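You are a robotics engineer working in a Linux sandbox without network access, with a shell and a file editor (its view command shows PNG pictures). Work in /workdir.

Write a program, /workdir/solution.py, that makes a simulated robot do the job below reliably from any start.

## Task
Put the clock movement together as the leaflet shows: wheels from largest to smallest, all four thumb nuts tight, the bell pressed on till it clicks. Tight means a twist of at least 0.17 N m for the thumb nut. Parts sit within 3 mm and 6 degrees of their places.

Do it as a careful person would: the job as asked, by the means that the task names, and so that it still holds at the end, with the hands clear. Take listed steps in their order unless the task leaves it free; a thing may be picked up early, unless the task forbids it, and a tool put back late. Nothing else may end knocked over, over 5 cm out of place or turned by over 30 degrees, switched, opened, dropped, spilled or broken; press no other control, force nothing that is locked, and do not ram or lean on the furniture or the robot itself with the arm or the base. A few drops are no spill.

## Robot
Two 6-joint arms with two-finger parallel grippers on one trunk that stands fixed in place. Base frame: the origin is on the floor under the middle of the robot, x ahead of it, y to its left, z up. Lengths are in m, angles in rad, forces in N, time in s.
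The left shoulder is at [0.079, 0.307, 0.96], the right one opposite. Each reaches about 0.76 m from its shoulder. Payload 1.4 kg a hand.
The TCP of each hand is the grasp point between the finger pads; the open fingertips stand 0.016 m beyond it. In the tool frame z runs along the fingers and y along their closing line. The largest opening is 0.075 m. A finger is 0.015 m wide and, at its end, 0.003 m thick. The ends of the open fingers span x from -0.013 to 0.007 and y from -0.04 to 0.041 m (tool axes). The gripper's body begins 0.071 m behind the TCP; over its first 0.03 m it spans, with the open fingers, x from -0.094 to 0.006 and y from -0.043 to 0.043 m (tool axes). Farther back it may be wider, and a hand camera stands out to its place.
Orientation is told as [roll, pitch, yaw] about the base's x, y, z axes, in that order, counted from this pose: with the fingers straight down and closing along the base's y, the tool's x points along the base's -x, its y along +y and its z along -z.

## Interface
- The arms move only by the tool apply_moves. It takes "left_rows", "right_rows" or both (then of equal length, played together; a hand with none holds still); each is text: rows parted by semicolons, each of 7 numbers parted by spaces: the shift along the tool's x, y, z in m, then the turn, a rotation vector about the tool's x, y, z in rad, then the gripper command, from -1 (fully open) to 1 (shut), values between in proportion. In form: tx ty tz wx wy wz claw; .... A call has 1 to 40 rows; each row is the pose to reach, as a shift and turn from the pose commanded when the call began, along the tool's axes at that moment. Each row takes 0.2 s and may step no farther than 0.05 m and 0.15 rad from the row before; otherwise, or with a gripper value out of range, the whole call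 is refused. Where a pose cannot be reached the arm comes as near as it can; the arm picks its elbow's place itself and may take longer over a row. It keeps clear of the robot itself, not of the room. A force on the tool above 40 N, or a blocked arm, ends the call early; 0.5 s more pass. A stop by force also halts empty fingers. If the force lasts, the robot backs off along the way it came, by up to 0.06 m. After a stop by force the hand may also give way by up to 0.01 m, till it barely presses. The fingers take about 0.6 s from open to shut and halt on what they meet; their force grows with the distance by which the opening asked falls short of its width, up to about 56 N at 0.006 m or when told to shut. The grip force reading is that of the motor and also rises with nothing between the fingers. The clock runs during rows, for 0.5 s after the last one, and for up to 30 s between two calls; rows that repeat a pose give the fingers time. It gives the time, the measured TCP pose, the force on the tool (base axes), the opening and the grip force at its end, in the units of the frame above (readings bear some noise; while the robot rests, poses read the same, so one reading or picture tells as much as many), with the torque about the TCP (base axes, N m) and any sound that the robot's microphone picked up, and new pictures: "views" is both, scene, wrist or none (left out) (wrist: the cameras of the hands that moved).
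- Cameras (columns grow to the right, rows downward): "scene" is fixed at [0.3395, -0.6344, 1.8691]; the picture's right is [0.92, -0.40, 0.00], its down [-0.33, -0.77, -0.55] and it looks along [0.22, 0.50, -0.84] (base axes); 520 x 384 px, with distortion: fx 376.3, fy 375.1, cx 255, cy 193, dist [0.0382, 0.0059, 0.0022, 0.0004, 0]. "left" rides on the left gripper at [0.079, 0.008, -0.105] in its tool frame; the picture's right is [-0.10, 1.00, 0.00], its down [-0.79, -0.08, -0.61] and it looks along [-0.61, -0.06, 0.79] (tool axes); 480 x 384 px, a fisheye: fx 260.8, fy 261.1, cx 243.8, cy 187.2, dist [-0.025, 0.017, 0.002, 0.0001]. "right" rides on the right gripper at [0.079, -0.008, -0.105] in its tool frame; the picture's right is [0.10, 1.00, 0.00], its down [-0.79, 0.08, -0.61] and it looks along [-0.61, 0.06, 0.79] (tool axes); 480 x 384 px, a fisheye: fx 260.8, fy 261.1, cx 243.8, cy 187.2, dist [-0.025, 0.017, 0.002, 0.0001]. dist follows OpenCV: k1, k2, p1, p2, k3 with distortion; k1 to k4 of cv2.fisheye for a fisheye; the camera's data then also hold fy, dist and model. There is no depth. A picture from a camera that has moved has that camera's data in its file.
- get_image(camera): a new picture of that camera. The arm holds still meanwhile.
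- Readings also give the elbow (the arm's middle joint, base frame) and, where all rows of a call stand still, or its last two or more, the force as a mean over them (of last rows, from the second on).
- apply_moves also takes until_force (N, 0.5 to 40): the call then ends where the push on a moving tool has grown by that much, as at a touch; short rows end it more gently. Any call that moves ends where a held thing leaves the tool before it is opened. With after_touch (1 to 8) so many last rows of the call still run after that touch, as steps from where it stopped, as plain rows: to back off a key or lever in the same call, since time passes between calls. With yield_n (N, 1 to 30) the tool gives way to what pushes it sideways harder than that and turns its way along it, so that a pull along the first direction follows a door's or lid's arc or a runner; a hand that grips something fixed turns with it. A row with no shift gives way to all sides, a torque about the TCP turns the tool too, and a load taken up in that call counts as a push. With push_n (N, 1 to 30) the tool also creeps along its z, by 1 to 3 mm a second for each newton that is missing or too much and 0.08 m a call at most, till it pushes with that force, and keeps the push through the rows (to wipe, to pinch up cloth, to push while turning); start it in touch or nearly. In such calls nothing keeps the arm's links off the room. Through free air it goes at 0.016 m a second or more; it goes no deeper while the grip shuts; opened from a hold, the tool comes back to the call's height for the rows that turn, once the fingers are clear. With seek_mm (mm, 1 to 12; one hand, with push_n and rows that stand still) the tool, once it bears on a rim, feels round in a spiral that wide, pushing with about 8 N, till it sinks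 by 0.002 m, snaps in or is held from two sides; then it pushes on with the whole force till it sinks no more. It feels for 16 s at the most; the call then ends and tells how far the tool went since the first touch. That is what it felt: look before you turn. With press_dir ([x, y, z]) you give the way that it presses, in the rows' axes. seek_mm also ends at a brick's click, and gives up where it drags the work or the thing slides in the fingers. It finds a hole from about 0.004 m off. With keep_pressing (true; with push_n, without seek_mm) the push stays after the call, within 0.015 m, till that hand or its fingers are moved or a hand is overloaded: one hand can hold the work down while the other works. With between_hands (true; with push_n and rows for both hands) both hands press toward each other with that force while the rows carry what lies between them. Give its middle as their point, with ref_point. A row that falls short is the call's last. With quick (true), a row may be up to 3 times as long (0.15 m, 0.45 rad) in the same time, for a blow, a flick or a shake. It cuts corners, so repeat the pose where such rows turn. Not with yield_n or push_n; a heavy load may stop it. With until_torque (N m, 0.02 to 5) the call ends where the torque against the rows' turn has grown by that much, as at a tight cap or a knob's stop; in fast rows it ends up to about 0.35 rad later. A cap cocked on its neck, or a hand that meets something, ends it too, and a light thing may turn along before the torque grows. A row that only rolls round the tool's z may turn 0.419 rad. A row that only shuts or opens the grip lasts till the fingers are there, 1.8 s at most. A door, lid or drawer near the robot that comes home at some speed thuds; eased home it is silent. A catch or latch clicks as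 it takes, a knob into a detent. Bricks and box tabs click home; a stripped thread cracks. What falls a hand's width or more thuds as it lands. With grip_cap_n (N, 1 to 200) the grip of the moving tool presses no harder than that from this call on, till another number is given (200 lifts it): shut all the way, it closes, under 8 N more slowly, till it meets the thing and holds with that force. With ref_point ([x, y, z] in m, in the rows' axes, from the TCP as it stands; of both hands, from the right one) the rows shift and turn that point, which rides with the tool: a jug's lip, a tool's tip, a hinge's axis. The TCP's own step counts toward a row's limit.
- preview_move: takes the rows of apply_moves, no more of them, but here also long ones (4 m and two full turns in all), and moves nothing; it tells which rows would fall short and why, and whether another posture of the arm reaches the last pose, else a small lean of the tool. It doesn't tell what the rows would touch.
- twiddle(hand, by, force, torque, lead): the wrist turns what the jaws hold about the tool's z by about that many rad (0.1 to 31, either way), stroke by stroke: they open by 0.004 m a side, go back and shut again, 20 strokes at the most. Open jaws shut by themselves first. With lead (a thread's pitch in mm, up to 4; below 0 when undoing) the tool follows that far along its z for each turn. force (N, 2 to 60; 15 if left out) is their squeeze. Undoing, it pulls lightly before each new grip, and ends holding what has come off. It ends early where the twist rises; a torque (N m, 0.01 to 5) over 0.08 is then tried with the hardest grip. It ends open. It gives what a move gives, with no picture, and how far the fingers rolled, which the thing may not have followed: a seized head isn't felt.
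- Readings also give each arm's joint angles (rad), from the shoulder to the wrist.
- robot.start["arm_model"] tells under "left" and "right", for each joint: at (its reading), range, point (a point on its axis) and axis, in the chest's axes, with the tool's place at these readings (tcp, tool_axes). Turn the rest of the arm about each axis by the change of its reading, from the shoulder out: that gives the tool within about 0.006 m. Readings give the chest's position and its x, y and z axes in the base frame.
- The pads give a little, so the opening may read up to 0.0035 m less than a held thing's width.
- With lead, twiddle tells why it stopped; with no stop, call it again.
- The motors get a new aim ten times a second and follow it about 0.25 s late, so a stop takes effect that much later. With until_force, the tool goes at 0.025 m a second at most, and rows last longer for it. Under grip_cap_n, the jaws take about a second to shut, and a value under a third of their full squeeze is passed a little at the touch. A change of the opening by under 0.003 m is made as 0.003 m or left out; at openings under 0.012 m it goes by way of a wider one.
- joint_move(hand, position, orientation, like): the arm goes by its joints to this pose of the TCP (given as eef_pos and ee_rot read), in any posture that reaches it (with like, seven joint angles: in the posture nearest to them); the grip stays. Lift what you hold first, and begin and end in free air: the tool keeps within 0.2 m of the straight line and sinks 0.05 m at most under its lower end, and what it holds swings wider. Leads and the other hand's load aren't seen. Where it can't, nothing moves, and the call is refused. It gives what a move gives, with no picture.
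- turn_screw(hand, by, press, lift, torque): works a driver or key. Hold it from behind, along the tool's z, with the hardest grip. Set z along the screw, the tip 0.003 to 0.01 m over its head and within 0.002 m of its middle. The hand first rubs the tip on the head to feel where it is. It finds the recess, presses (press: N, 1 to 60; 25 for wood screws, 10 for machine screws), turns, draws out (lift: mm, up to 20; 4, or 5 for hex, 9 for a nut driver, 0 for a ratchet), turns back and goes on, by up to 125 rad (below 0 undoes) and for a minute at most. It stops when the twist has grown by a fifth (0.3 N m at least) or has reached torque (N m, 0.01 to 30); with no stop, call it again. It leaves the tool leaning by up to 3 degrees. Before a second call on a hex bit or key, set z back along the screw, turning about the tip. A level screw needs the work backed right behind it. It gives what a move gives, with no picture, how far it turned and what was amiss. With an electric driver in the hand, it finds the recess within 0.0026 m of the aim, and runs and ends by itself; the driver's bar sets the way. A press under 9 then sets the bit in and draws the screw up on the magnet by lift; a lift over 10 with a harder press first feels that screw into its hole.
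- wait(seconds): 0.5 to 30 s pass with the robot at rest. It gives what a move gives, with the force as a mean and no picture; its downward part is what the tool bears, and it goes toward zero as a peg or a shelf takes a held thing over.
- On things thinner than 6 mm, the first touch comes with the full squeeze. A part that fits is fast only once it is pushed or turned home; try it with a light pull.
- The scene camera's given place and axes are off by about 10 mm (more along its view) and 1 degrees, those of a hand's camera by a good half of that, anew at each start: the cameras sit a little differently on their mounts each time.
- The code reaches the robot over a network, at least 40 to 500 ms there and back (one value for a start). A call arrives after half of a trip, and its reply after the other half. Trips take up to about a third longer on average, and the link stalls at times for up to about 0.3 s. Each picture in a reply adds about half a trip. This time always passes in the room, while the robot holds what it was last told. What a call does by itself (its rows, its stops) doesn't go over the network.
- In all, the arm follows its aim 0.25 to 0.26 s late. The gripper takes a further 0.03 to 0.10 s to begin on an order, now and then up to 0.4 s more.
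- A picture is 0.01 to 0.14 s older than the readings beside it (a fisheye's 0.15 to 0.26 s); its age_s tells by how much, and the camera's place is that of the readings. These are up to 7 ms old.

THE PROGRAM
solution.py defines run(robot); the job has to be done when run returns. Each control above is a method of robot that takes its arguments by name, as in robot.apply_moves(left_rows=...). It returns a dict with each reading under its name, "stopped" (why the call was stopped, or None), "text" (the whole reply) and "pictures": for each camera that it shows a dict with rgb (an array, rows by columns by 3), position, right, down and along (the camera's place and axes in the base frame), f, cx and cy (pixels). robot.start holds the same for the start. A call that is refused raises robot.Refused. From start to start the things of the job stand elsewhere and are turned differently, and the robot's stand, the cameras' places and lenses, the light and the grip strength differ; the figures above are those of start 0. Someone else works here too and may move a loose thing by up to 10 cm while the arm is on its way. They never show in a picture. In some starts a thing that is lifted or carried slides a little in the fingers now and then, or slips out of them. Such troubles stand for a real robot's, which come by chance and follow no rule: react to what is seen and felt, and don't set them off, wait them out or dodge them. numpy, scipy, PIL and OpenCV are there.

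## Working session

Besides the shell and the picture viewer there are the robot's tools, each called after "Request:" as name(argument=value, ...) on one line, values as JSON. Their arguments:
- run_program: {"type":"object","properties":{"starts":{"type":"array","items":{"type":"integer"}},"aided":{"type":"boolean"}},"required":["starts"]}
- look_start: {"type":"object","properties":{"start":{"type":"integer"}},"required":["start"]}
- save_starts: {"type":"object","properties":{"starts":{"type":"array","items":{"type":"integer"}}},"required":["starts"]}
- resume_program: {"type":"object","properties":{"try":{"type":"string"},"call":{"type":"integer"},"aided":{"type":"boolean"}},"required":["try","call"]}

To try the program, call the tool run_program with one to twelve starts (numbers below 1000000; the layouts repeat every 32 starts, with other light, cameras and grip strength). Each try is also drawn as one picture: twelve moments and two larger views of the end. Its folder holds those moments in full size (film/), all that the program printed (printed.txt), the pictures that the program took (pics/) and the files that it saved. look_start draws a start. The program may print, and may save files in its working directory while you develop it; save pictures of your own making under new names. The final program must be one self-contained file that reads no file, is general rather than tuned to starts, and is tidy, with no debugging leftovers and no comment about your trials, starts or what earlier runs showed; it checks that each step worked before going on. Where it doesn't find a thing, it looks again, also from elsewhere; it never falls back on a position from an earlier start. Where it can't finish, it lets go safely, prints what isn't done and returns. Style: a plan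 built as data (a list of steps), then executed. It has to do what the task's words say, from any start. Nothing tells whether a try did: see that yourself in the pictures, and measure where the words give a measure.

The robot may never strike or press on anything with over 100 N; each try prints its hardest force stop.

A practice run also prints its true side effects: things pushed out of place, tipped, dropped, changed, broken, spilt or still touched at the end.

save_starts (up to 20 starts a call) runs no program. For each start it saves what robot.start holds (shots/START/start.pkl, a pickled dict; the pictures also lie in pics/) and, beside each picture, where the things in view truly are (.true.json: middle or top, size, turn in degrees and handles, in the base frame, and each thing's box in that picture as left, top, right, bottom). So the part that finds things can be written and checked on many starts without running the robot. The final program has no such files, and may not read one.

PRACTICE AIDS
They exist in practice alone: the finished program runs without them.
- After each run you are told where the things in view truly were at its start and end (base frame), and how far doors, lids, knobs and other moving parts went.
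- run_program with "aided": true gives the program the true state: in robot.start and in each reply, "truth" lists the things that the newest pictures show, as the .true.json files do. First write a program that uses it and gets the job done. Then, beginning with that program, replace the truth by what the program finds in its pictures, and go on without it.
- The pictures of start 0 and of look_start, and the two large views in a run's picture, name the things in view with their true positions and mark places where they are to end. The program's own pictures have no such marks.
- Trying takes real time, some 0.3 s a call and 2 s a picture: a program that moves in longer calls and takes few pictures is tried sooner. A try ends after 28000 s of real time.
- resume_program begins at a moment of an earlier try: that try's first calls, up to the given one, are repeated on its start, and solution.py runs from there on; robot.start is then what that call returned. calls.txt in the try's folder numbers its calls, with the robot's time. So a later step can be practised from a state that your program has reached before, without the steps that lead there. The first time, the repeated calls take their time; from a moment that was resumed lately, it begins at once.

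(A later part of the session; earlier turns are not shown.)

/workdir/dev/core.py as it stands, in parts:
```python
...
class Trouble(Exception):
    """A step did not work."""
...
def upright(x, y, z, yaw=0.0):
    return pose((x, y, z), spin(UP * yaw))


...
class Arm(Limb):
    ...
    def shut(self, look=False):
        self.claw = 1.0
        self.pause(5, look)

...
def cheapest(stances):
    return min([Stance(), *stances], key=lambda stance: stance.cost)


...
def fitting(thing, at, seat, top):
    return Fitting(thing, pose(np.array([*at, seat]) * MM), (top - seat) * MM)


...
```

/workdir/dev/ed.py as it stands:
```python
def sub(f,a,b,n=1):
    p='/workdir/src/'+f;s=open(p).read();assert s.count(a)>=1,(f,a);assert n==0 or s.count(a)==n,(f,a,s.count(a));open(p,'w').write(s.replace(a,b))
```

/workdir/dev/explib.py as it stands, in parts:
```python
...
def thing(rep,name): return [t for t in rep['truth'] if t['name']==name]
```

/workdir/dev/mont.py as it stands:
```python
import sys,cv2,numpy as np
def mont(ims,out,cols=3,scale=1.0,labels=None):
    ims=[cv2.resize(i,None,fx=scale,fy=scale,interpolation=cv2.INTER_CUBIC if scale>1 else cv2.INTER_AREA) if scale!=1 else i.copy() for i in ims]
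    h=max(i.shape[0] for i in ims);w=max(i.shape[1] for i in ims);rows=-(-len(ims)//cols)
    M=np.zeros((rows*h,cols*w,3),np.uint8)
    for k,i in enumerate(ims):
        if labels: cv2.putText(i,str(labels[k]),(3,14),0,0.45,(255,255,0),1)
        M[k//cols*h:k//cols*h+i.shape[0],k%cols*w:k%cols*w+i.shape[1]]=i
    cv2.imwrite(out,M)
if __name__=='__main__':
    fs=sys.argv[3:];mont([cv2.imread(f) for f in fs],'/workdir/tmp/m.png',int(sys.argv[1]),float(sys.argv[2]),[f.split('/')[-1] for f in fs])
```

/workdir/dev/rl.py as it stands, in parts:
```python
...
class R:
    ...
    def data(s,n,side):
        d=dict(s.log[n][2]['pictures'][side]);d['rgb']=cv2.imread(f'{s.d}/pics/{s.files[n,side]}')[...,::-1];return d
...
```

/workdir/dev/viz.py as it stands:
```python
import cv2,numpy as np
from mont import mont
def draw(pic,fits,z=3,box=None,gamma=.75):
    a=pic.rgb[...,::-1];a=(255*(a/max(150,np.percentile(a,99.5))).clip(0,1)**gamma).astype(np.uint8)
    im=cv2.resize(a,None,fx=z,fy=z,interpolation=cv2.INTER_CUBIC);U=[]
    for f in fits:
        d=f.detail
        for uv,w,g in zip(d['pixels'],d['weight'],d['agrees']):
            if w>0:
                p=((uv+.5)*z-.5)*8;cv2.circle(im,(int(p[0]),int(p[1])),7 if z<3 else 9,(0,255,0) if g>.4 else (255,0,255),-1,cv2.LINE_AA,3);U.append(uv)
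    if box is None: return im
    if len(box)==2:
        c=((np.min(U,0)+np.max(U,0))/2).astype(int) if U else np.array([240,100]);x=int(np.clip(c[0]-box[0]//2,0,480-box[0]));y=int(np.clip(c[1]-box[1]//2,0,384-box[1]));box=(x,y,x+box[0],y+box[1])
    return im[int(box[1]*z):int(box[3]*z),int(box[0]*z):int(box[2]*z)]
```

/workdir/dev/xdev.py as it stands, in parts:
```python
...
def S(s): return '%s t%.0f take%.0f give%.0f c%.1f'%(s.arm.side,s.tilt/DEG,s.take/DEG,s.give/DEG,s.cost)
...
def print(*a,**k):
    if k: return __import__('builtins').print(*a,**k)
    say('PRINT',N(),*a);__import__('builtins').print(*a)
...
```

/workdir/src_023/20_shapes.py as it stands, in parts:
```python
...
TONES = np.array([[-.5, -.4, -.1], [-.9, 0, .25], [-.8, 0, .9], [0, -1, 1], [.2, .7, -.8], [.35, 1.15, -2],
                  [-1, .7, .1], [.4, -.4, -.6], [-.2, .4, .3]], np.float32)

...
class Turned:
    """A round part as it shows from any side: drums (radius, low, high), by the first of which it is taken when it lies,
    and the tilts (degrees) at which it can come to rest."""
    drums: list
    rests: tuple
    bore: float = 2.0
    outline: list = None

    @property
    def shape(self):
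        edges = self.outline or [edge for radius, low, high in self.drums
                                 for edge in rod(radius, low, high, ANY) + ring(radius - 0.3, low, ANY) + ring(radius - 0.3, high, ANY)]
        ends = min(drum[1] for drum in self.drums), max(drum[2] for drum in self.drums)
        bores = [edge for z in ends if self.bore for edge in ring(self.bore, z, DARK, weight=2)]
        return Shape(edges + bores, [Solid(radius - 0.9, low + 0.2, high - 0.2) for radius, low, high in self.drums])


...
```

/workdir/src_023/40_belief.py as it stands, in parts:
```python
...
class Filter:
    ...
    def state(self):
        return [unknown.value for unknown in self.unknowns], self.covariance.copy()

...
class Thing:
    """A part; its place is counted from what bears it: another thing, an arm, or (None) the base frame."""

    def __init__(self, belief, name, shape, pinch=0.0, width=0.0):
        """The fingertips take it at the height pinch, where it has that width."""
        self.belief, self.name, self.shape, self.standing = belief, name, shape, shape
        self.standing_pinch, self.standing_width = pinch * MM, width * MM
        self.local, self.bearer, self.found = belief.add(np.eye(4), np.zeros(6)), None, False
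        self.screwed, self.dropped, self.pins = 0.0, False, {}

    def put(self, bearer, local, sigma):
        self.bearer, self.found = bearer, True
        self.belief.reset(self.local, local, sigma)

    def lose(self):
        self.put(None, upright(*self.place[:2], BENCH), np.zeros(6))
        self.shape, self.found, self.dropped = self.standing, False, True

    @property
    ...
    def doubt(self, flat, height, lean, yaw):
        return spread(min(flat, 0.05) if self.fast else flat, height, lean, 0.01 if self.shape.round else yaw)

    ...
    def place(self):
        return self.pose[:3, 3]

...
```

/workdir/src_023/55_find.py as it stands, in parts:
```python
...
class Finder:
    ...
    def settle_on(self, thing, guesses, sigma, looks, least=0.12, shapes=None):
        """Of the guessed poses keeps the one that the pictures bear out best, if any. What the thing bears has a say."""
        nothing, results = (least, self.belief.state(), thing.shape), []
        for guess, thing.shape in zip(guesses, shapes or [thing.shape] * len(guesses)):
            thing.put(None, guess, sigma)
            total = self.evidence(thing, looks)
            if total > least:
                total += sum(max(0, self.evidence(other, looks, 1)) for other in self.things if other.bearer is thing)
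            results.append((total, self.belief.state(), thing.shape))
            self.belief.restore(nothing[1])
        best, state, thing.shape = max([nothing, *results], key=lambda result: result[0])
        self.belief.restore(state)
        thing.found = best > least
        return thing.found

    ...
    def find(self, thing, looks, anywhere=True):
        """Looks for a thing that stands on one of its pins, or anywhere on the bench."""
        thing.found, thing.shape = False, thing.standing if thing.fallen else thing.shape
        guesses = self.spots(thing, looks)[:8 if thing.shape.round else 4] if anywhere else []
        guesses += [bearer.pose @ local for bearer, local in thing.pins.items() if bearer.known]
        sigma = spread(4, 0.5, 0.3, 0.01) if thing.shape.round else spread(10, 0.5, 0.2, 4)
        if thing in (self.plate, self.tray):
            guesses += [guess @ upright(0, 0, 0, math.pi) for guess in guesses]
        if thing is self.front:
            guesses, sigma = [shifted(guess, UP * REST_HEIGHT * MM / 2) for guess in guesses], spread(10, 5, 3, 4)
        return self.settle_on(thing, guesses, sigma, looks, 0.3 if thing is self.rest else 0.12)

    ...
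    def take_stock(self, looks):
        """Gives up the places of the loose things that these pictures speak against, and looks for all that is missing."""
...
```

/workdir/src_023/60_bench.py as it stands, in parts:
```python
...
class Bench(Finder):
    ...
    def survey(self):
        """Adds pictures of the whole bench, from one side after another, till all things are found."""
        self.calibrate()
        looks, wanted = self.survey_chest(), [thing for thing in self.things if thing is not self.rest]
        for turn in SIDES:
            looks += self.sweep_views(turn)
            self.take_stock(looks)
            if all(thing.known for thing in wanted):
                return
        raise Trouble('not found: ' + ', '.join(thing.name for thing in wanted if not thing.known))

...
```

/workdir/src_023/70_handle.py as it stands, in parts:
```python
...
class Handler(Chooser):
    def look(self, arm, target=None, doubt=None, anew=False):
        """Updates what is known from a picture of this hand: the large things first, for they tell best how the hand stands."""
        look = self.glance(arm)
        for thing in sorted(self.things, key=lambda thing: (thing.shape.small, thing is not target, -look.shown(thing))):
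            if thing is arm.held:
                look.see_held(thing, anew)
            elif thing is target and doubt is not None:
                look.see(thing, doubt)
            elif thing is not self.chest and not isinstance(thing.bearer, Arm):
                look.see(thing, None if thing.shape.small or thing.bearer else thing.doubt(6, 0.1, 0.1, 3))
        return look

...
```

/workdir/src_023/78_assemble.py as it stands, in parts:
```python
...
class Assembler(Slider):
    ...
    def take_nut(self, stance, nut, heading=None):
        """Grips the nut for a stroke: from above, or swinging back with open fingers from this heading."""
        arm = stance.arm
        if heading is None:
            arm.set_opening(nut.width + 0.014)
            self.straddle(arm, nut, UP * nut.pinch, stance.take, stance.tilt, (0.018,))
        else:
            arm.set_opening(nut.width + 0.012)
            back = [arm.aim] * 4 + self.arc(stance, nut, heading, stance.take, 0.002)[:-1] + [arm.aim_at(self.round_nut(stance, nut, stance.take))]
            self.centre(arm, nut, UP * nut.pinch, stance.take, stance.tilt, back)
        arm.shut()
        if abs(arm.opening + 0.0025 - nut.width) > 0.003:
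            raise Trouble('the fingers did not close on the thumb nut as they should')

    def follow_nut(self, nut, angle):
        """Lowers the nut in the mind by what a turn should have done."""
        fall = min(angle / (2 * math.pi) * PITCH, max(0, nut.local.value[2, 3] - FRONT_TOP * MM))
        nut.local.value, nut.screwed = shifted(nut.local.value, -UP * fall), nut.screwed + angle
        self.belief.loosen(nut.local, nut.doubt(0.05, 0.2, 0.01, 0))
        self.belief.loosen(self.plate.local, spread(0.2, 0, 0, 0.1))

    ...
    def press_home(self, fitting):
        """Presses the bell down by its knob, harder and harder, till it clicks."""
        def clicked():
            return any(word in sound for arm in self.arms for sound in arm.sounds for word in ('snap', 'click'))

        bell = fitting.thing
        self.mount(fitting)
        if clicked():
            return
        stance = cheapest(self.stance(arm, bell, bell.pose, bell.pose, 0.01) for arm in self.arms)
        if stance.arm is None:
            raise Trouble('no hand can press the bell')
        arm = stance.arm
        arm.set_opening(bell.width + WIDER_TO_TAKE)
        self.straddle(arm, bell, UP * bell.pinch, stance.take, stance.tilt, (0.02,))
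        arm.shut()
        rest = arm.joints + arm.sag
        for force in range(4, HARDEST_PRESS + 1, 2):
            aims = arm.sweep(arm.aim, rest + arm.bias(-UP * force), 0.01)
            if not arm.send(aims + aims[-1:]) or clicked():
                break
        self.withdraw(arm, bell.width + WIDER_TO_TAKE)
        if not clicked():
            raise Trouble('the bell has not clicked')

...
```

```bash
cd /workdir/dev; cat rl.py rp.py s33.py s61.py s64.py s62.py par.sh ed.py
```

```text
"""helpers to replay looks of a full run"""
import pickle,json,cv2,numpy as np
from core import *
from viz import draw
from mont import mont
np.set_printoptions(precision=1,suppress=True,linewidth=200)
NM={'back plate':'clock back plate','front plate':'clock front plate','bell':'copper bell','pillar':'blued pillar','board':'green baize board'}
SH={'chest':CHEST,'board':TRAY,'plate rest':REST,'back plate':BACK_PLATE,'front plate':FRONT_PLATE,'spring barrel':WHEELS[0],'large wheel':WHEELS[1],'middle wheel':WHEELS[2],'small wheel':WHEELS[3],'pillar':PILLAR,'thumb nut':NUT,'bell':BELL}
class R:
    def __init__(s,name):
        s.d='/workdir/runs/'+name;s.log=pickle.load(open(s.d+'/log.pkl','rb'));L,s.states=pickle.load(open(s.d+'/looks.pkl','rb'));s.looks={l['n']:l for l in L}
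        import os;fs=sorted((f for f in os.listdir(s.d+'/pics') if f.endswith('.png') and 'scene' not in f and not f.startswith('000')),key=lambda f:(int(f.split('_')[0]),f))
        want=[(i,side) for i,c in enumerate(s.log) if i for side in sorted(c[2].get('pictures') or []) if side!='scene'];s.files=dict(zip(want,fs));assert all(k[1] in v for k,v in s.files.items()),'order'
    def truth(s,n): return s.log[n][2].get('truth',[])
    def data(s,n,side):
        d=dict(s.log[n][2]['pictures'][side]);d['rgb']=cv2.imread(f'{s.d}/pics/{s.files[n,side]}')[...,::-1];return d
    def pic(s,n):
        l=s.looks[n];P=Picture(s.data(n,l['side']));tc=inverse(l['mount'])
        for side in (1,-1):
            for part in FINGER_PARTS: P.cover(carried(tc,(part*MM+[0,l['opening']/2,0])*[1,side,1]))
        P.blind[295:]=1;return P
    def shape(s,n,k):
        l=s.looks[n];nm=l['things'][k][0];return MOVEMENT if nm=='back plate' and l['closed'] else SH[nm]
    def screens(s,n,k):
        l=s.looks[n];C=l['camera'];p=l['things'][k][1][:3,3];far=np.linalg.norm(p-C[:3,3])
        return [(s.shape(n,j),inverse(C)@t[1]) for j,t in enumerate(l['things']) if j!=k and t[2] and np.linalg.norm(t[1][:3,3]-C[:3,3])<far+.1 and np.linalg.norm(t[1][:3,3]-p)<.25]
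    def fit(s,n,k,sig=(1,1,1,1),P=None,shape=None):
        l=s.looks[n];P=P or s.pic(n);sh=shape or s.shape(n,k);sg=spread(*sig[:3],.01 if sh.round else sig[3])
        return P.fit(sh,inverse(l['camera'])@l['things'][k][1],np.diag(sg**2),s.screens(n,k))
"""replay the looks of a step through the present filter; compare held thing with the truth"""
from rl import *
import core,sys
class Fake:
    Refused=Exception
    def __init__(s,r):
        s.start=dict(r.log[0][2]);s.start['pictures']={k:dict(v) for k,v in s.start['pictures'].items()}
def setup(r,st):
    job=Assembler(Fake(r));allt=list(job.things);job.belief.restore(st['belief'])
    for t,(b,f) in zip(allt,st['things']): t.bearer=None if b is None else getattr(job,b) if isinstance(b,str) else allt[b];t.found=f
    for a,d in zip(job.arms,st['arms']): a.__dict__.update(d)
    if st['closed']: job.plate.shape=core.MOVEMENT;job.things[:]=[t for t in job.things if t not in (job.front,*job.wheels,*job.pillars)]
    return job
def feed(r,job,n):
    l=r.looks[n];arm=getattr(job,l['side']);m=n
    while 'time' not in r.log[m][2] or l['side']+'_eef_pos' not in r.log[m][2]: m-=1
    o=dict(r.log[m][2]);o['pictures']={l['side']:r.data(n,l['side'])};arm.read(o);return arm
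def rel(r,n,job,th):
    T=r.truth(n);P=[t for t in T if t['name']=='clock back plate'];L=[t for t in T if t['name']==NM.get(th.name,th.name)]
    if not P or not L: return None
    t=min(L,key=lambda t:np.linalg.norm(th.place+UP*.01-t['centre']));P=P[0]
    h={'thumb nut':.007,'pillar':.021,'bell':.014}.get(th.name,.02);mid=carried(th.pose,UP*h)
    PP=job.plate.pose;true=spin(-UP*P['yaw']*DEG)@(np.array(t['centre'])-[*P['centre'][:2],BENCH])
    return mid-carried(PP,true),t['tilt']
def episodes(r,steps):
    ends=[s['n'] for k,s in r.states[1:]]+[10**6]
    for (k,st),end in zip(r.states,ends):
        if k in steps: yield k,st,[n for n in r.looks if st['n']<n<=end]
def replay(r,k,st,ns,most=4):
    job=setup(r,st);out=[];held=0
    first=[n for n in ns if r.looks[n]['held'] is not None][0];th=job.things[r.looks[first]['held']]
    for n in ns:
        arm=feed(r,job,n)
        if r.looks[n]['held'] is None:
            if held: break
            job.look(arm,th,th.doubt(3,.2,.1,1.5))
        else:
            if not held: job.take_over(arm,th);arm.held=th
            held+=1
            lk=job.look(arm,anew=True) if held<3 else job.look(arm,job.plate,job.plate.doubt(3,.2,.1,1.5))
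            e=rel(r,n,job,th)
            if held>3 and e is not None and lk.saw(job.plate):
                u=unit(th.place-arm.camera[:3,3]);v=unit(np.cross(UP,u));out.append([e[0]@u/MM,e[0]@v/MM,e[0]@np.cross(u,v)/MM,e[1]-math.acos(min(1,th.pose[2,2]))/DEG,lk.fits[th].score*100,math.acos(-u[2])/DEG])
                if len(out)>=most: break
    return np.mean(out,0) if out else None
def report(names,steps=(12,13,14,15)):
    A=[]
    for nm in names:
        r=R(nm)
        for k,st,ns in episodes(r,steps):
            e=replay(r,k,st,ns)
            if e is not None: A.append(e)
    A=np.array(A);print('range',A[:,0],'rms',np.sqrt((A[:,:3]**2).mean(0)));return A
if __name__=='__main__':
    print(report(sys.argv[1:]))
from rp import *
def state(run,k,which=0):
    r=R(run);st=[s for j,s in r.states if j==k][which];job=setup(r,st);allt=None
    return r,st,job
def setup2(run,k):
    r=R(run);st=[s for j,s in r.states if j==k][0];job=Assembler(Fake(r));allt=list(job.things);plan=make_plan(job);job.belief.restore(st['belief'])
    for t,(b,f) in zip(allt,st['things']): t.bearer=None if b is None else getattr(job,b) if isinstance(b,str) else allt[b];t.found=f
    for a,d in zip(job.arms,st['arms']): a.__dict__.update(d)
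    for f,(j,seat) in zip(plan[1].details[0],st['fit']): f.thing=allt[j];f.seat=seat
    if st['closed']: job.plate.shape=core.MOVEMENT;job.things[:]=[t for t in job.things if t not in (job.front,*job.wheels,*job.pillars)]
    return r,job,plan
def why(job,arm,th,place,wider,rise):
    for tilt in np.arange(8,57,6)*DEG:
        s=''
        for turn in np.arange(-40,41,20)*DEG:
            tool=pinching(place+UP*th.pinch,arm.heading_to(place)+turn,tilt);rm=min(arm.room(tool),arm.room(shifted(tool,UP*rise)))
            pts=job.arm_points(arm,tool,th.width+wider);G={'bench':pts[:,2].min()-BENCH+.003}
            for t in job.things:
                if t.known and t is not th:
                    near=pts[pts[:,2]<BENCH+.13] if t is not job.chest else pts
                    G[t.name]=min(G.get(t.name,9),t.shape.distance(carried(inverse(t.pose),near)).min()-.006*(t is job.chest))
            m=min(G,key=G.get);s+='  %5.2f %3.0f%-6s'%(rm,G[m]/MM,m[:6])
        if ' 0.' in s or '-0.0' in s: print('   t%2.0f'%(tilt/DEG),s)
if __name__=='__main__':
  for run,k in (('020_start124',12),('020_start106',12),('020_start105',15)):
    r,job,plan=setup2(run,k);f=plan[k].details[0];th=f.thing;goal=job.plate.pose@f.seat
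    print(run,th.place/MM,'goal',goal[:3,3]/MM,'chest',job.chest.place/MM,'offs',job.right.offsets.value/DEG,'d %.0f'%(job.right.distance_to(th.place)/MM))
    why(job,job.right,th,th.place,.02,.036)
    for a in job.arms: print('  goal',a.side,'%.0f'%(a.distance_to(goal[:3,3])/MM),[int(t/DEG+.5) for t in TILTS if job.giving(a,th,goal,f.top,t)[0]<math.inf])
    print('  free',len(job.free_poses(th)),job.relay(th,goal,f.top,f.care)[0])
from rl import *
import glob,os,core
D={'bench':[],'move':[]};F=[]
for d in sorted(glob.glob('/workdir/runs/023_*')+['/workdir/runs/020_start104','/workdir/runs/020_start96','/workdir/runs/020_start99','/workdir/runs/020_start119','/workdir/runs/019_start65','/workdir/runs/019_start84']):
    r=R(os.path.basename(d));st=[s['n'] for k,s in r.states if k==16]
    if not st: continue
    for n in [n for n in sorted(r.looks) if n>st[0]][:22]:
        l=r.looks[n];k=[t[0] for t in l['things']].index('bell');t=l['things'][k]
        if not t[2] or t[3] is None or (l.get('tilts') and l['tilts'][k]): continue
        P=r.pic(n);f=r.fit(n,k,P=P);dd=f.detail;use=(dd['weight']>0)&(BELL.group==0)
        if use.sum()<12 or f.score<.33: continue
        px,nm=dd['pixels'][use],dd['normal'][use]
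        g=lambda w:cv2.remap(P.colours,(px+nm*w)[None].astype(np.float32),None,cv2.INTER_CUBIC)[0]
        rise=np.stack([(g(w+1)-g(w-1))/2 for w in (-.5,0,.5)],1)
        key='move' if t[1][2,3]>.83 and np.linalg.norm(t[1][:2,3]-l['things'][3][1][:2,3])<.03 else 'bench'
        D[key].append(rise);F.append((key,os.path.basename(d),n,k))
pickle.dump((D,F),open('../tmp/bell.pkl','wb'))
def sc(R_,T):
    s=(R_@T).max(1).clip(0);return np.mean(s**2/(s**2+.03**2))
for T in ([.4,-.4,-.6],[1,-1,0],[1.2,-1.2,0],[1.2,-1,-.3],[1,-.8,-.4],[1.3,-1.5,.2],[1,-1.2,.2],[1.2,-1.3,-.1],[1.5,-1.5,-.1],[1.4,-1.2,-.3]):
    print(T,*['%s mean %.2f p10 %.2f'%(k,np.mean(v),np.percentile(v,10)) for k in D for v in [[sc(x,np.array(T)) for x in D[k]]]])
from s51 import *
def prep3(run,k,a,b):
    r,job,plan=setup2(run,k);th=plan[k].details[0].thing;th.pins[job.plate]=plan[k].details[0].seat
    return r,job,th,looks_of(r,job,a,b)
def show(run,k,a,b,at,tilts,search=True):
    r,job,th,L=prep3(run,k,a,b);th.put(None,upright(*at,BENCH),spread(1,1,1,1));th.lose();t0=time.time()
    if search:
        ev=Finder.evidence;E=[]
        def e2(s,t,looks,most=3,trial=False):
            v=ev(s,t,looks,most,trial)
            if t is th and not trial: E.append((v,t.place/MM,getattr(t.shape,'tilt',None),yaw_of(t.pose)))
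            return v
        Finder.evidence=e2;ok=job.locate(th,L);Finder.evidence=ev
        print(run,ok,th.name,th.place/MM,'tilt %.0f'%(getattr(th.shape,'tilt',0)/DEG),'t%.0f'%(time.time()-t0));seen=[]
        for v,p,t,y in sorted(E,key=lambda e:-e[0]):
            if len(seen)<3 and all(np.linalg.norm(p-q)>8 or t!=u for q,u in seen): seen.append((p,t));print('   %.2f'%v,p,None if t is None else round(t/DEG),round(y/DEG))
        return []
    job.compare([o for o in job.things if o is not job.chest],L);best=[];U=[l.unexplained() for l in L]
    print('odd',[(o[:2]/MM).round() for o in job.oddities(th,U,6)])
    for t in tilts:
        th.shape=Fallen(TURNED[th.standing],t*DEG)
        for yaw in range(0,360,20):
            th.put(None,upright(*at,BENCH,yaw*DEG),spread(7,2,3,9));best.append((job.evidence(th,L,3,True),yaw,th.shape,th.pose))
    _,yaw,th.shape,p=max(best,key=lambda b:b[0]);th.put(None,p,spread(7,2,3,9));ims=[]
    for lk in L:
        with lk:
            lk.see(th);f=lk.fits.get(th) or lk.try_fit(th);print(' %.2f/%.2f'%(f.score,f.shown),end='');ims.append(draw(lk.picture,[f],5,(64,64)).copy())
    print(th.place/MM,yaw,th.shape.tilt/DEG);return ims
C={'155':('023_start155',12,814,816,(.427,-.464),(90,)),'138':('023_start138',7,329,331,(.458,.183),(73,90))}
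if __name__=='__main__':
    ims=[i for c in C.values() for i in show(*c,search=False)];mont(ims,'../tmp/m.png',3)
from rl import *
import sys
r=R(sys.argv[1]);ims=[]
for n in map(int,sys.argv[2:]):
    l=r.looks[n];P=r.pic(n);F=[]
    for k,t in enumerate(l['things']):
        if t[3] is not None and t[0]!='chest':
            sh=r.shape(n,k) if not (l.get('tilts') and l['tilts'][k] is not None) else Fallen(TURNED[SH[t[0]]],l['tilts'][k])
            F.append(P.fit(sh,t[3][1],np.eye(6)*1e-12,r.screens(n,k)))
    ims.append(draw(P,F,2,(40,0,440,300)))
mont(ims,'../tmp/m.png',2,labels=sys.argv[2:])
#!/bin/bash
# par.sh script args... : splits args over two processes
export OMP_NUM_THREADS=1 OPENBLAS_NUM_THREADS=1; s=$1; shift; a=();b=();i=0
for x in "$@"; do if ((i++%2)); then b+=($x); else a+=($x); fi; done
python $s "${a[@]}" > ../tmp/a.txt 2>&1 & python $s "${b[@]}" > ../tmp/b.txt 2>&1; wait; cat ../tmp/a.txt ../tmp/b.txt
def sub(f,a,b,n=1):
    p='/workdir/src/'+f;s=open(p).read();assert s.count(a)>=1,(f,a);assert n==0 or s.count(a)==n,(f,a,s.count(a));open(p,'w').write(s.replace(a,b))
```

```bash
cd /workdir/dev; cat > /tmp/e1.py <<'EOF'
import sys;sys.path.insert(0,'/workdir/dev')
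from ed import sub
sub('20_shapes.py',"[-1, .7, .1], [.4, -.4, -.6], [-.2, .4, .3]]","[-1, .7, .1], [1.4, -1.2, -.3], [-.2, .4, .3]]")
sub('40_belief.py',"""        self.screwed, self.dropped, self.pins = 0.0, False, {}
""","""        self.screwed, self.fast, self.dropped, self.pins = 0.0, False, False, {}
""")
sub('40_belief.py',"""    \"\"\"A part; its place is counted from what bears it: another thing, an arm, or (None) the base frame.\"\"\"
""","""    \"\"\"A part; its place is counted from what bears it: another thing, an arm, or (None) the base frame.
    It is fast once it sits so deep on its stud or post that it can't leave it.\"\"\"
""")
sub('40_belief.py',"""    @property
    def fast(self):
        \"\"\"Whether it has been screwed on so far that it can't leave its stud.\"\"\"
        return self.screwed > 1.5

""","")
sub('40_belief.py',"self.shape, self.found, self.dropped = self.standing, False, True","self.shape, self.found, self.dropped = self.standing, False, True\n        self.screwed, self.fast = 0.0, False")
sub('78_assemble.py',"""nut.screwed + angle
""","""nut.screwed + angle
        nut.fast = nut.screwed > 1.5
""")
sub('78_assemble.py',"""        stance = cheapest(self.stance(arm, bell, bell.pose, bell.pose, 0.01) for arm in self.arms)
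""","""        bell.fast = True
        bell.put(self.plate, fitting.seat, bell.doubt(0.4, 0.5, 0.3, 0.5))
        stance = cheapest(self.stance(arm, bell, bell.pose, bell.pose, 0.01) for arm in self.arms)
""")
sub('78_assemble.py',"""        arm.shut()
        rest = arm.joints + arm.sag
""","""        arm.shut()
        if abs(arm.opening + 0.0015 - bell.width) > 0.004:
            bell.lose()
            raise Trouble('the bell is not on its post')
        rest = arm.joints + arm.sag
""")
# large things are kept
sub('55_find.py',"""        nothing, results = (least, self.belief.state(), thing.shape), []
""","""        nothing, results = (least, self.belief.state(), thing.shape, thing.bearer), []
""")
sub('55_find.py',"results.append((total, self.belief.state(), thing.shape))","results.append((total, self.belief.state(), thing.shape, None))")
sub('55_find.py',"best, state, thing.shape = max(","best, state, thing.shape, thing.bearer = max(")
sub('55_find.py',"""            guesses += [guess @ upright(0, 0, 0, math.pi) for guess in guesses]
""","""            guesses += [guess @ upright(0, 0, 0, math.pi) for guess in guesses] + [thing.pose] * (thing.place[2] > 0)
""")
sub('60_bench.py',"""        self.take_stock(looks)
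        return thing.known or""","""        kept = [other for other in (self.plate, self.tray, self.front) if other.known and other not in (thing, thing.bearer)]
        self.take_stock(looks)
        for other in kept:
            other.found = True
        return thing.known or""")
sub('70_handle.py',"elif thing is not self.chest and not isinstance(thing.bearer, Arm):","elif thing not in (self.chest, self.rest) and not isinstance(thing.bearer, Arm):")
EOF
python /tmp/e1.py; sed -i 's/for t,v in zip(allt,st.get(.screwed.,\[\])): t.screwed=v/for t,v in zip(allt,st.get("screwed",[])): t.screwed=v;t.fast=v>1.5/' xdev.py; ./build.sh
grep -n "STEP 5" -A60 ../runs/023_start156/log.txt | cut -c1-190 | head -62
```

```text
196:STEP 5 238 t673 real1442 put the middle wheel on its pin
197-  PICK 238 middle wheel left t8 take-10 give-115 c3.3 [542.3 210.7 767.8]
198-    look 239 l bpl:71 bb:89 mw:72 sww:57 lww:65 pp:61 pp:77 pp:64 pp:69 sb:43- play [-0.8 -0.3 -1.2] 
199-    look 240 l bb:91 mw:72 sww:69 pp:73 pp:71 pp:75 pp:71 play [ 0.4 -0.4  0.1] 
200-    look 241 l bb:89 mw:66 sww:72 pp:74 pp:74 pp:66 tnn:59 pp:72 play [ 0.5 -0.1 -0.5] 
201-    look 242 l bb:90 mw:61 sww:67 pp:68 pp:76 pp:52 tnn:48 play [ 0.2 -0.5 -0.2] 
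202-    look 246 l bb:90 mw:60 sww:67 pp:69 pp:57 pp:77 tnn:60 play [ 0.4  0.  -0.4] 
203-   centre 246 [-0.5  0.7 -0.6]
204-    look 247 l bb:90 sww:66 pp:69 pp:64 pp:75 mw:68 tnn:60 play [ 0.4  0.  -0.3] true [ 197. -121.    8.] tilt 0 yaw -102.0 est [ 195.2 -121.5    5.2]
205-    look 249 l bb:92 sww:70 pp:74 mw:65 pp:75 pp:81 pp:72 play [0.9 0.6 2.1] true [ 198. -119.   44.] tilt 1 yaw -102.0 est [ 196.4 -118.3   38.8]
206-  picked 249 open 12.8 pinch [-2.   0.2 11. ] true [ 198. -119.   44.] tilt 1 yaw -102.0 est [ 196.4 -118.3   38.8]
207-    look 250 l bpl:56 fpp:65 prr:40- lww:55 mw:51 tnn:76 sb:23- play [ 0.7  1.3 -1.1] true [ 19. -14. 120.] tilt 2 yaw 154.0 est [ 17.4 -17.  122.5]
208-    look 251 l bpl:47 fpp:62 prr:38- tnn:79 mw:44- sb:29- play [ 0.2 -0.4 -0.2] true [ 18. -11.  74.] tilt 2 yaw 153.0 est [19.9 -8.5 80.1]
209-    look 252 l bpl:48 fpp:55 prr:63 mw:37- tnn:22- sb:20- play [0.3 0.4 0.3] true [ 13. -17.  74.] tilt 3 yaw 153.0 est [ 13.7 -12.3  67.6]
210-    look 253 l bpl:46- fpp:55 prr:59 tnn:75 mw:34- lww:30- play [-0.   0.3  0.2] true [ 16. -16.  81.] tilt 3 yaw 153.0 est [  8.6 -20.6  74. ]
211-    look 254 l bpl:47- fpp:63 prr:41- mw:34- tnn:74 lww:24- play [ 0.1 -0.1 -0.1] true [ 16. -16.  81.] tilt 3 yaw 153.0 est [  7.8 -19.7  74.7]
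212-    look 256 l bpl:48 fpp:51 prr:31- tnn:76 mw:49 sb:52 play [ 0.7 -1.  -1.3] true [25. -9. 79.] tilt 1 yaw 153.0 est [24.  -8.9 80.2]
213-    look 257 l bpl:46- fpp:61 prr:39- tnn:78 mw:46- sb:36- lww:17- play [-0.1 -0.3 -0.7] true [ 18. -12.  79.] tilt 2 yaw 153.0 est [ 19.6 -10.7  85.8]
214-    look 258 l bpl:47- fpp:62 prr:43- tnn:77 mw:46- sb:29- lww:21- play [-0.  -0.1 -0.3] true [ 18. -12.  79.] tilt 2 yaw 153.0 est [21.4 -9.7 88.2]
215-    look 261 l bpl:47- fpp:59 prr:37- mw:36- tnn:76 lww:25- sb:16- play [ 0.  -0.3 -0.5] true [ 12. -18.  79.] tilt 4 yaw 153.0 est [ 14.8 -14.9  89.3]
216-    look 262 l bpl:45- fpp:60 prr:36- mw:36- tnn:76 lww:24- sb:16- play [ 0.1 -0.3 -0.4] true [ 12. -18.  79.] tilt 4 yaw 153.0 est [ 14.8 -14.4  89.7]
217-    look 268 l bpl:38- fpp:61 prr:33- mw:36- tnn:73 lww:21- sb:11- play [-0.3  0.1 -0.4] true [ 12. -18.  78.] tilt 4 yaw 152.0 est [ 14.7 -15.6  89.2]
218-    look 269 l bpl:35- fpp:61 prr:38- mw:35- tnn:75 lww:28- sb:15- play [ 0.1 -0.2 -0.3] true [ 12. -18.  78.] tilt 4 yaw 152.0 est [ 15.1 -15.   89.4]
219-PRINT 270 Trouble with "put the middle wheel on its pin": the back plate is not where it was
220-  LOOKFOR 273 back plate
221-  stock 277 cc[736 -21] bb[521 260] prr[ 496 -147] bpl[438   6] fpp[ 492 -141] tnn[ 424 -388] tnn[ 426 -289] tnn[ 572 -357] tnn[ 635 -102] bb[ 642 -329]
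222-  FOUND 277 est [438.4   5.9 760.5] tilt 0 yaw 95 true [437.   0. 803.] tilt 0
223-    look 279 l bpl:47- fpp:59 prr:30- lww:21- mw:46- tnn:83 sb:15- play [-0.8  1.3 -0.1] true [ 15. -17. 119.] tilt 4 yaw 154.0 est [ 15.5 -15.9 129.6]
224-    look 280 l bpl:44- fpp:59 prr:31- lww:20- mw:46- tnn:83 sb:15- play [-0.7  1.2  0.1] true [ 15. -17. 119.] tilt 4 yaw 154.0 est [ 15.2 -15.9 129.4]
225-    look 282 l bpl:42- fpp:60 prr:39- tnn:76 mw:35- sb:23- lww:7- play [ 0.6 -0.4  0.4] true [ 17. -14.  72.] tilt 3 yaw 153.0 est [ 18.4 -11.3  81.7]
226-    look 283 l bpl:42- fpp:59 prr:58 tnn:76 mw:36- sb:16- lww:40- play [0.1 0.  0. ] true [ 17. -14.  72.] tilt 3 yaw 153.0 est [ 16.8 -13.5  78.9]
227-    look 285 l bpl:47 fpp:59 tnn:78 mw:38- sb:28- lww:33- play [ 0.7 -0.5  1.1] true [ 16. -14.  67.] tilt 4 yaw 154.0 est [ 12.2 -12.9  71.4]
228-    look 286 l bpl:45- fpp:58 prr:57 tnn:80 mw:39- sb:26- play [ 0.6 -0.4 -0.8] true [ 20. -14.  70.] tilt 2 yaw 153.0 est [ 18.5 -13.9  74.4]
229-    look 287 l bpl:41- fpp:57 prr:59 tnn:79 mw:41- sb:28- play [ 0.   0.2 -1. ] true [ 20. -14.  70.] tilt 2 yaw 153.0 est [ 19.5 -12.3  77.2]
230-    look 289 l bpl:45- fpp:62 prr:63 tnn:75 mw:36- sb:32- play [-0.1  0.6 -1.2] true [ 16. -14.  65.] tilt 4 yaw 153.0 est [ 16.2 -11.2  74.1]
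231-    look 290 l bpl:44- fpp:64 prr:52 tnn:74 mw:36- sb:21- lww:16- play [ 0.2  0.5 -0.4] true [ 16. -14.  65.] tilt 4 yaw 153.0 est [15.7 -9.9 76.4]
232-    look 296 l bpl:43- fpp:62 prr:64 tnn:71 mw:35- sb:23- play [ 0.3  0.1 -0.5] true [ 18. -16.  67.] tilt 3 yaw 153.0 est [ 17.  -12.2  77.2]
233-    look 297 l bpl:41- fpp:62 prr:60 tnn:67 mw:34- sb:19- lww:16- play [ 0.1  0.2 -0.4] true [ 18. -16.  67.] tilt 3 yaw 153.0 est [ 17.3 -11.   79.5]
234-    look 302 l bpl:40- fpp:58 prr:56 tnn:73 mw:36- sb:10- lww:15- play [ 0.3 -0.1 -0.1] true [ 17. -18.  67.] tilt 4 yaw 153.0 est [ 16.7 -13.5  79.5]
235-    look 303 l bpl:34- fpp:58 prr:59 tnn:75 mw:35- sb:10- lww:12- play [ 0.2  0.  -0.1] true [ 17. -18.  67.] tilt 4 yaw 153.0 est [ 16.9 -13.5  79.7]
236-PRINT 304 Trouble with "put the middle wheel on its pin": the back plate is not where it was
237-  LOOKFOR 307 back plate
238-  stock 311 cc[736 -21] bb[521 260] prr[ 487 -151] bpl[438   6] fpp[ 492 -141] tnn[ 424 -388] tnn[ 426 -289] tnn[ 572 -357] tnn[ 635 -102] bb[ 642 -328]
239-  FOUND 311 est [438.3   5.7 760.5] tilt 0 yaw 95 true [437.   0. 803.] tilt 0
240-    look 313 l bpl:21- fpp:61 prr:57 lww:19- mw:43- tnn:77 sb:20- play [-1.7  2.1 -0.2] true [ 15. -20. 118.] tilt 5 yaw 153.0 est [ 13.2 -16.8 130.9]
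241-    look 314 l bpl:33- fpp:62 prr:57 lww:19- mw:43- tnn:80 sb:19- play [-1.3  1.8 -0.1] true [ 15. -20. 118.] tilt 5 yaw 153.0 est [ 12.8 -16.7 130.8]
242-PRINT 315 Trouble with "put the middle wheel on its pin": the back plate is not where it was
243-  LOOKFOR 318 back plate
244-  stock 322 cc[736 -21] bb[521 260] prr[ 488 -151] bpl[438   6] fpp[ 492 -141] tnn[ 424 -388] tnn[ 426 -289] tnn[ 572 -357] tnn[ 635 -102] bb[ 642 -328]
245-  FOUND 322 est [438.1   5.7 760.5] tilt 0 yaw 95 true [437.   0. 803.] tilt 0
246-    look 324 l bpl:34- fpp:61 prr:57 lww:20- mw:44- tnn:82 sb:21- play [-1.   1.3  0.1] true [ 19. -19. 118.] tilt 4 yaw 153.0 est [ 17.1 -15.9 129.6]
247-    look 325 l bpl:38- fpp:62 prr:57 lww:22- mw:45- tnn:81 sb:23- play [-0.9  0.9 -0.2] true [ 19. -19. 118.] tilt 4 yaw 153.0 est [ 17.  -15.5 130.1]
248-    look 327 l bpl:37- fpp:55 prr:56 tnn:69 mw:35- sb:10- play [ 1.3 -1.3  0.1] true [ 20. -16.  66.] tilt 4 yaw 152.0 est [ 19.5 -12.   78.2]
249-    look 328 l bpl:39- fpp:54 prr:57 tnn:69 mw:33- sb:6- play [ 1.2 -1.  -0.1] true [ 20. -16.  66.] tilt 4 yaw 152.0 est [ 20.  -12.2  78.2]
250-    look 330 l bpl:41- fpp:51 prr:57 tnn:71 mw:36- sb:6- play [ 1.  -0.9 -0.2] true [ 17. -17.  65.] tilt 4 yaw 153.0 est [ 17.5 -12.5  76.6]
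251-    look 331 l bpl:40- fpp:53 prr:57 tnn:72 mw:36- sb:7- play [ 0.7 -0.6 -0.2] true [ 17. -17.  65.] tilt 4 yaw 152.0 est [ 17.5 -12.6  76.6]
252-    look 337 l bpl:38- fpp:62 prr:57 tnn:76 mw:37- sb:4- lww:13- play [ 0.4 -0.1 -0.3] true [ 16. -17.  67.] tilt 4 yaw 152.0 est [ 16.4 -12.9  79.2]
253-    look 338 l bpl:41- fpp:62 prr:60 tnn:78 mw:38- sb:5- lww:13- play [ 0.2 -0.1 -0.3] true [ 16. -17.  67.] tilt 4 yaw 152.0 est [ 16.4 -12.9  79.3]
254-    look 344 l bpl:33- fpp:60 prr:58 tnn:77 mw:36- sb:6- lww:12- play [ 0.3 -0.2 -0.1] true [ 15. -17.  66.] tilt 4 yaw 152.0 est [ 16.1 -13.3  77.7]
255-    look 345 l bpl:36- fpp:60 prr:59 tnn:77 mw:36- sb:7- lww:13- play [ 0.3 -0.2 -0.1] true [ 15. -17.  66.] tilt 4 yaw 152.0 est [ 16.2 -13.3  77.7]
256-   aim 346 [0.2 0.2 0. ]
```

```bash
cd /workdir/dev; python s62.py 023_start156 250 252 256 328
```

```text
(no output)
```

View /workdir/tmp/m.png

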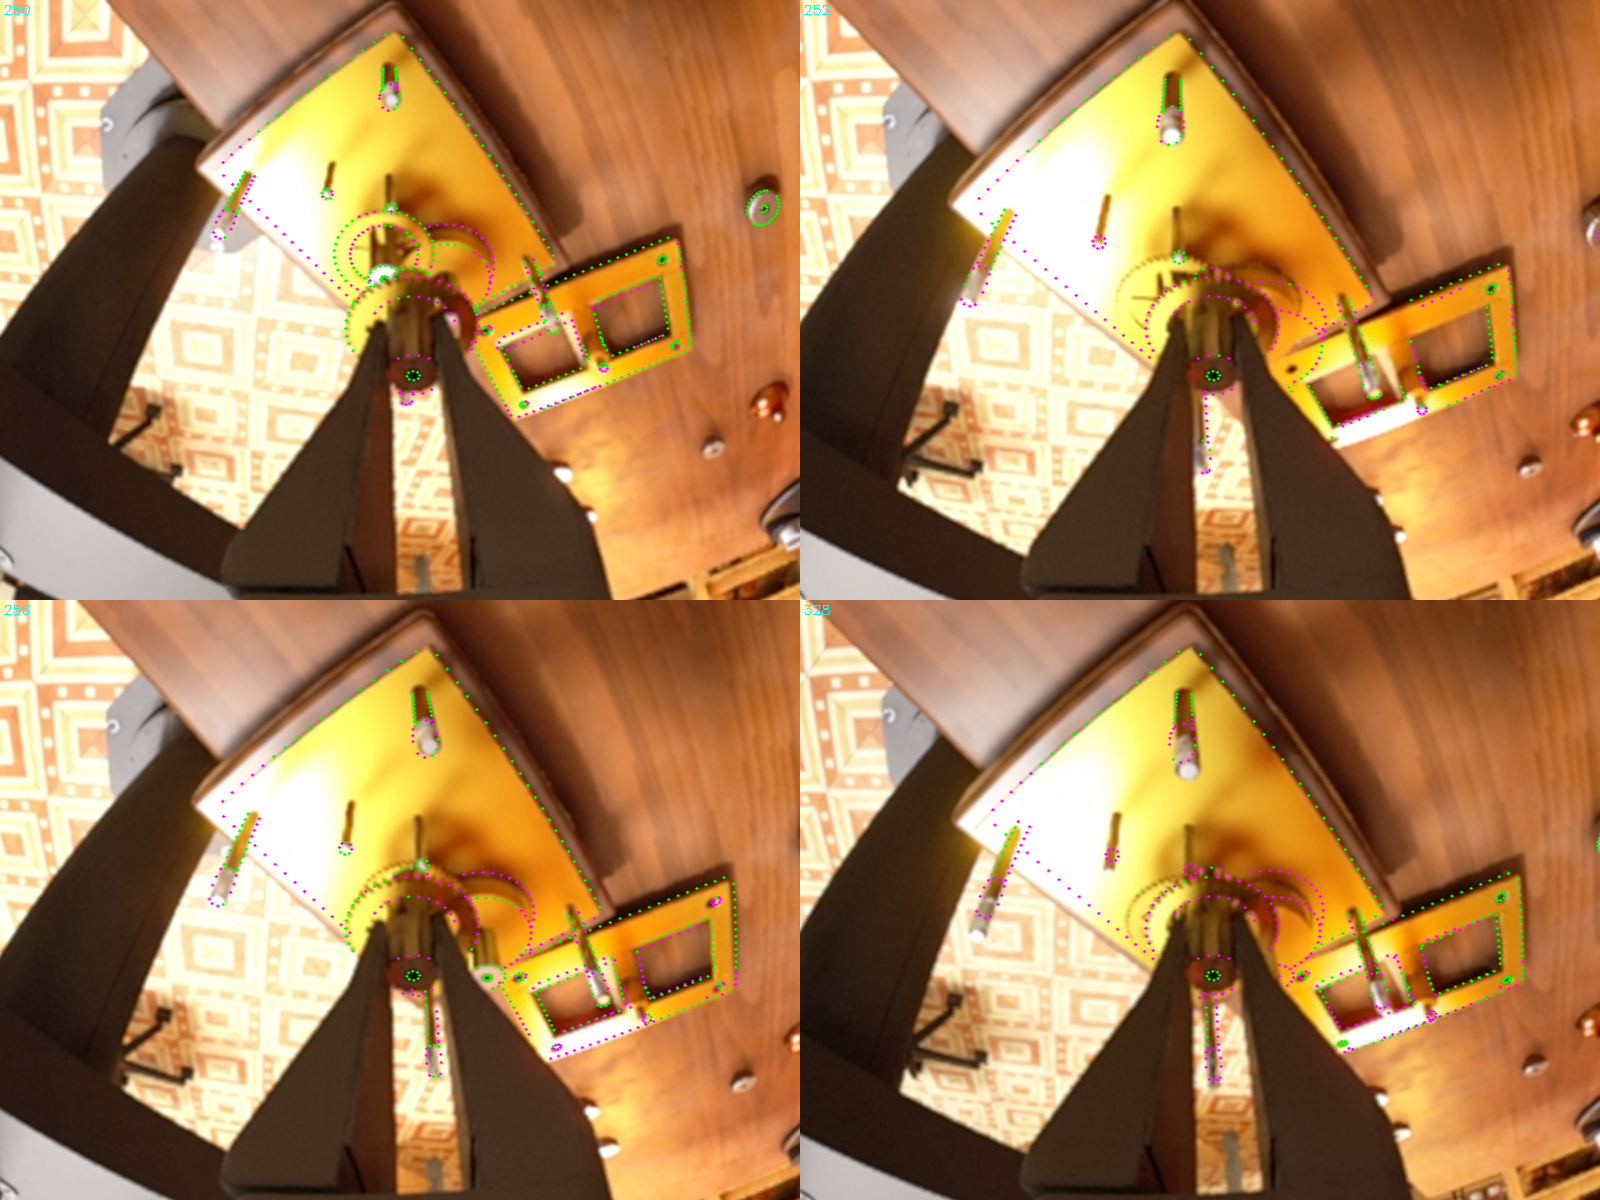

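```bash
cd /workdir/dev; cat > s65.py <<'EOF'
from rl import *
import glob,os
for d in sorted(glob.glob('/workdir/runs/023_*')+glob.glob('/workdir/runs/020_*')):
    r=R(os.path.basename(d));ns=sorted(r.looks)[::25];M=[];S=[]
    for n in ns:
        a=r.data(n,r.looks[n]['side'])['rgb'][:295].reshape(-1,3);k=np.argsort(a.astype(int).sum(1))[-300:];M.append(np.median(a[k],0));S.append((a[:,1]>240).mean())
    print(os.path.basename(d),np.max(M,0),'%.3f'%max(S),end=' | ')
r=R('023_start156');a=r.data(252,'left')['rgb'];print();print(a[90,108:190:4].T)
EOF
python s65.py
```

```text
020_start101 [255. 255. 255.] 0.017 | 020_start104 [255. 255. 247.] 0.047 | 020_start105 [255.  255.  232.5] 0.063 | 020_start106 [255. 245. 221.] 0.001 | 020_start114 [255. 255. 245.] 0.069 | 020_start116 [255. 255. 214.] 0.009 | 020_start119 [255. 252. 224.] 0.011 | 020_start123 [233. 215. 190.] 0.000 | 020_start124 [255. 255. 255.] 0.076 | 020_start125 [255. 255. 252.] 0.023 | 020_start96 [255. 255. 237.] 0.033 | 020_start99 [255. 255. 254.] 0.013 | 023_start130 [254. 245. 248.] 0.005 | 023_start132 [255. 255. 254.] 0.005 | 023_start133 [255. 255. 253.] 0.016 | 023_start134 [255. 251. 224.] 0.010 | 023_start135 [255. 255. 239.] 0.015 | 023_start137 [255. 233. 190.] 0.001 | 023_start138 [247. 239. 212.] 0.001 | 023_start139 [255. 246. 209.] 0.004 | 023_start140 [255. 240. 193.] 0.001 | 023_start155 [249. 226. 194.] 0.000 | 023_start156 [255. 255. 255.] 0.155 | 023_start157 [255. 255. 236.] 0.004 | 
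[[ 46  52  56 156 133 249 255 255 255 254 255 255 255 255 255 254 255 255 254 255 255]
 [ 26  30  32 110  78 230 255 254 255 254 255 255 255 254 255 255 255 255 255 255 255]
 [  7   9   5  71  33 216 255 246 245 254 255 255 253 255 255 255 255 255 254 255 255]]
```

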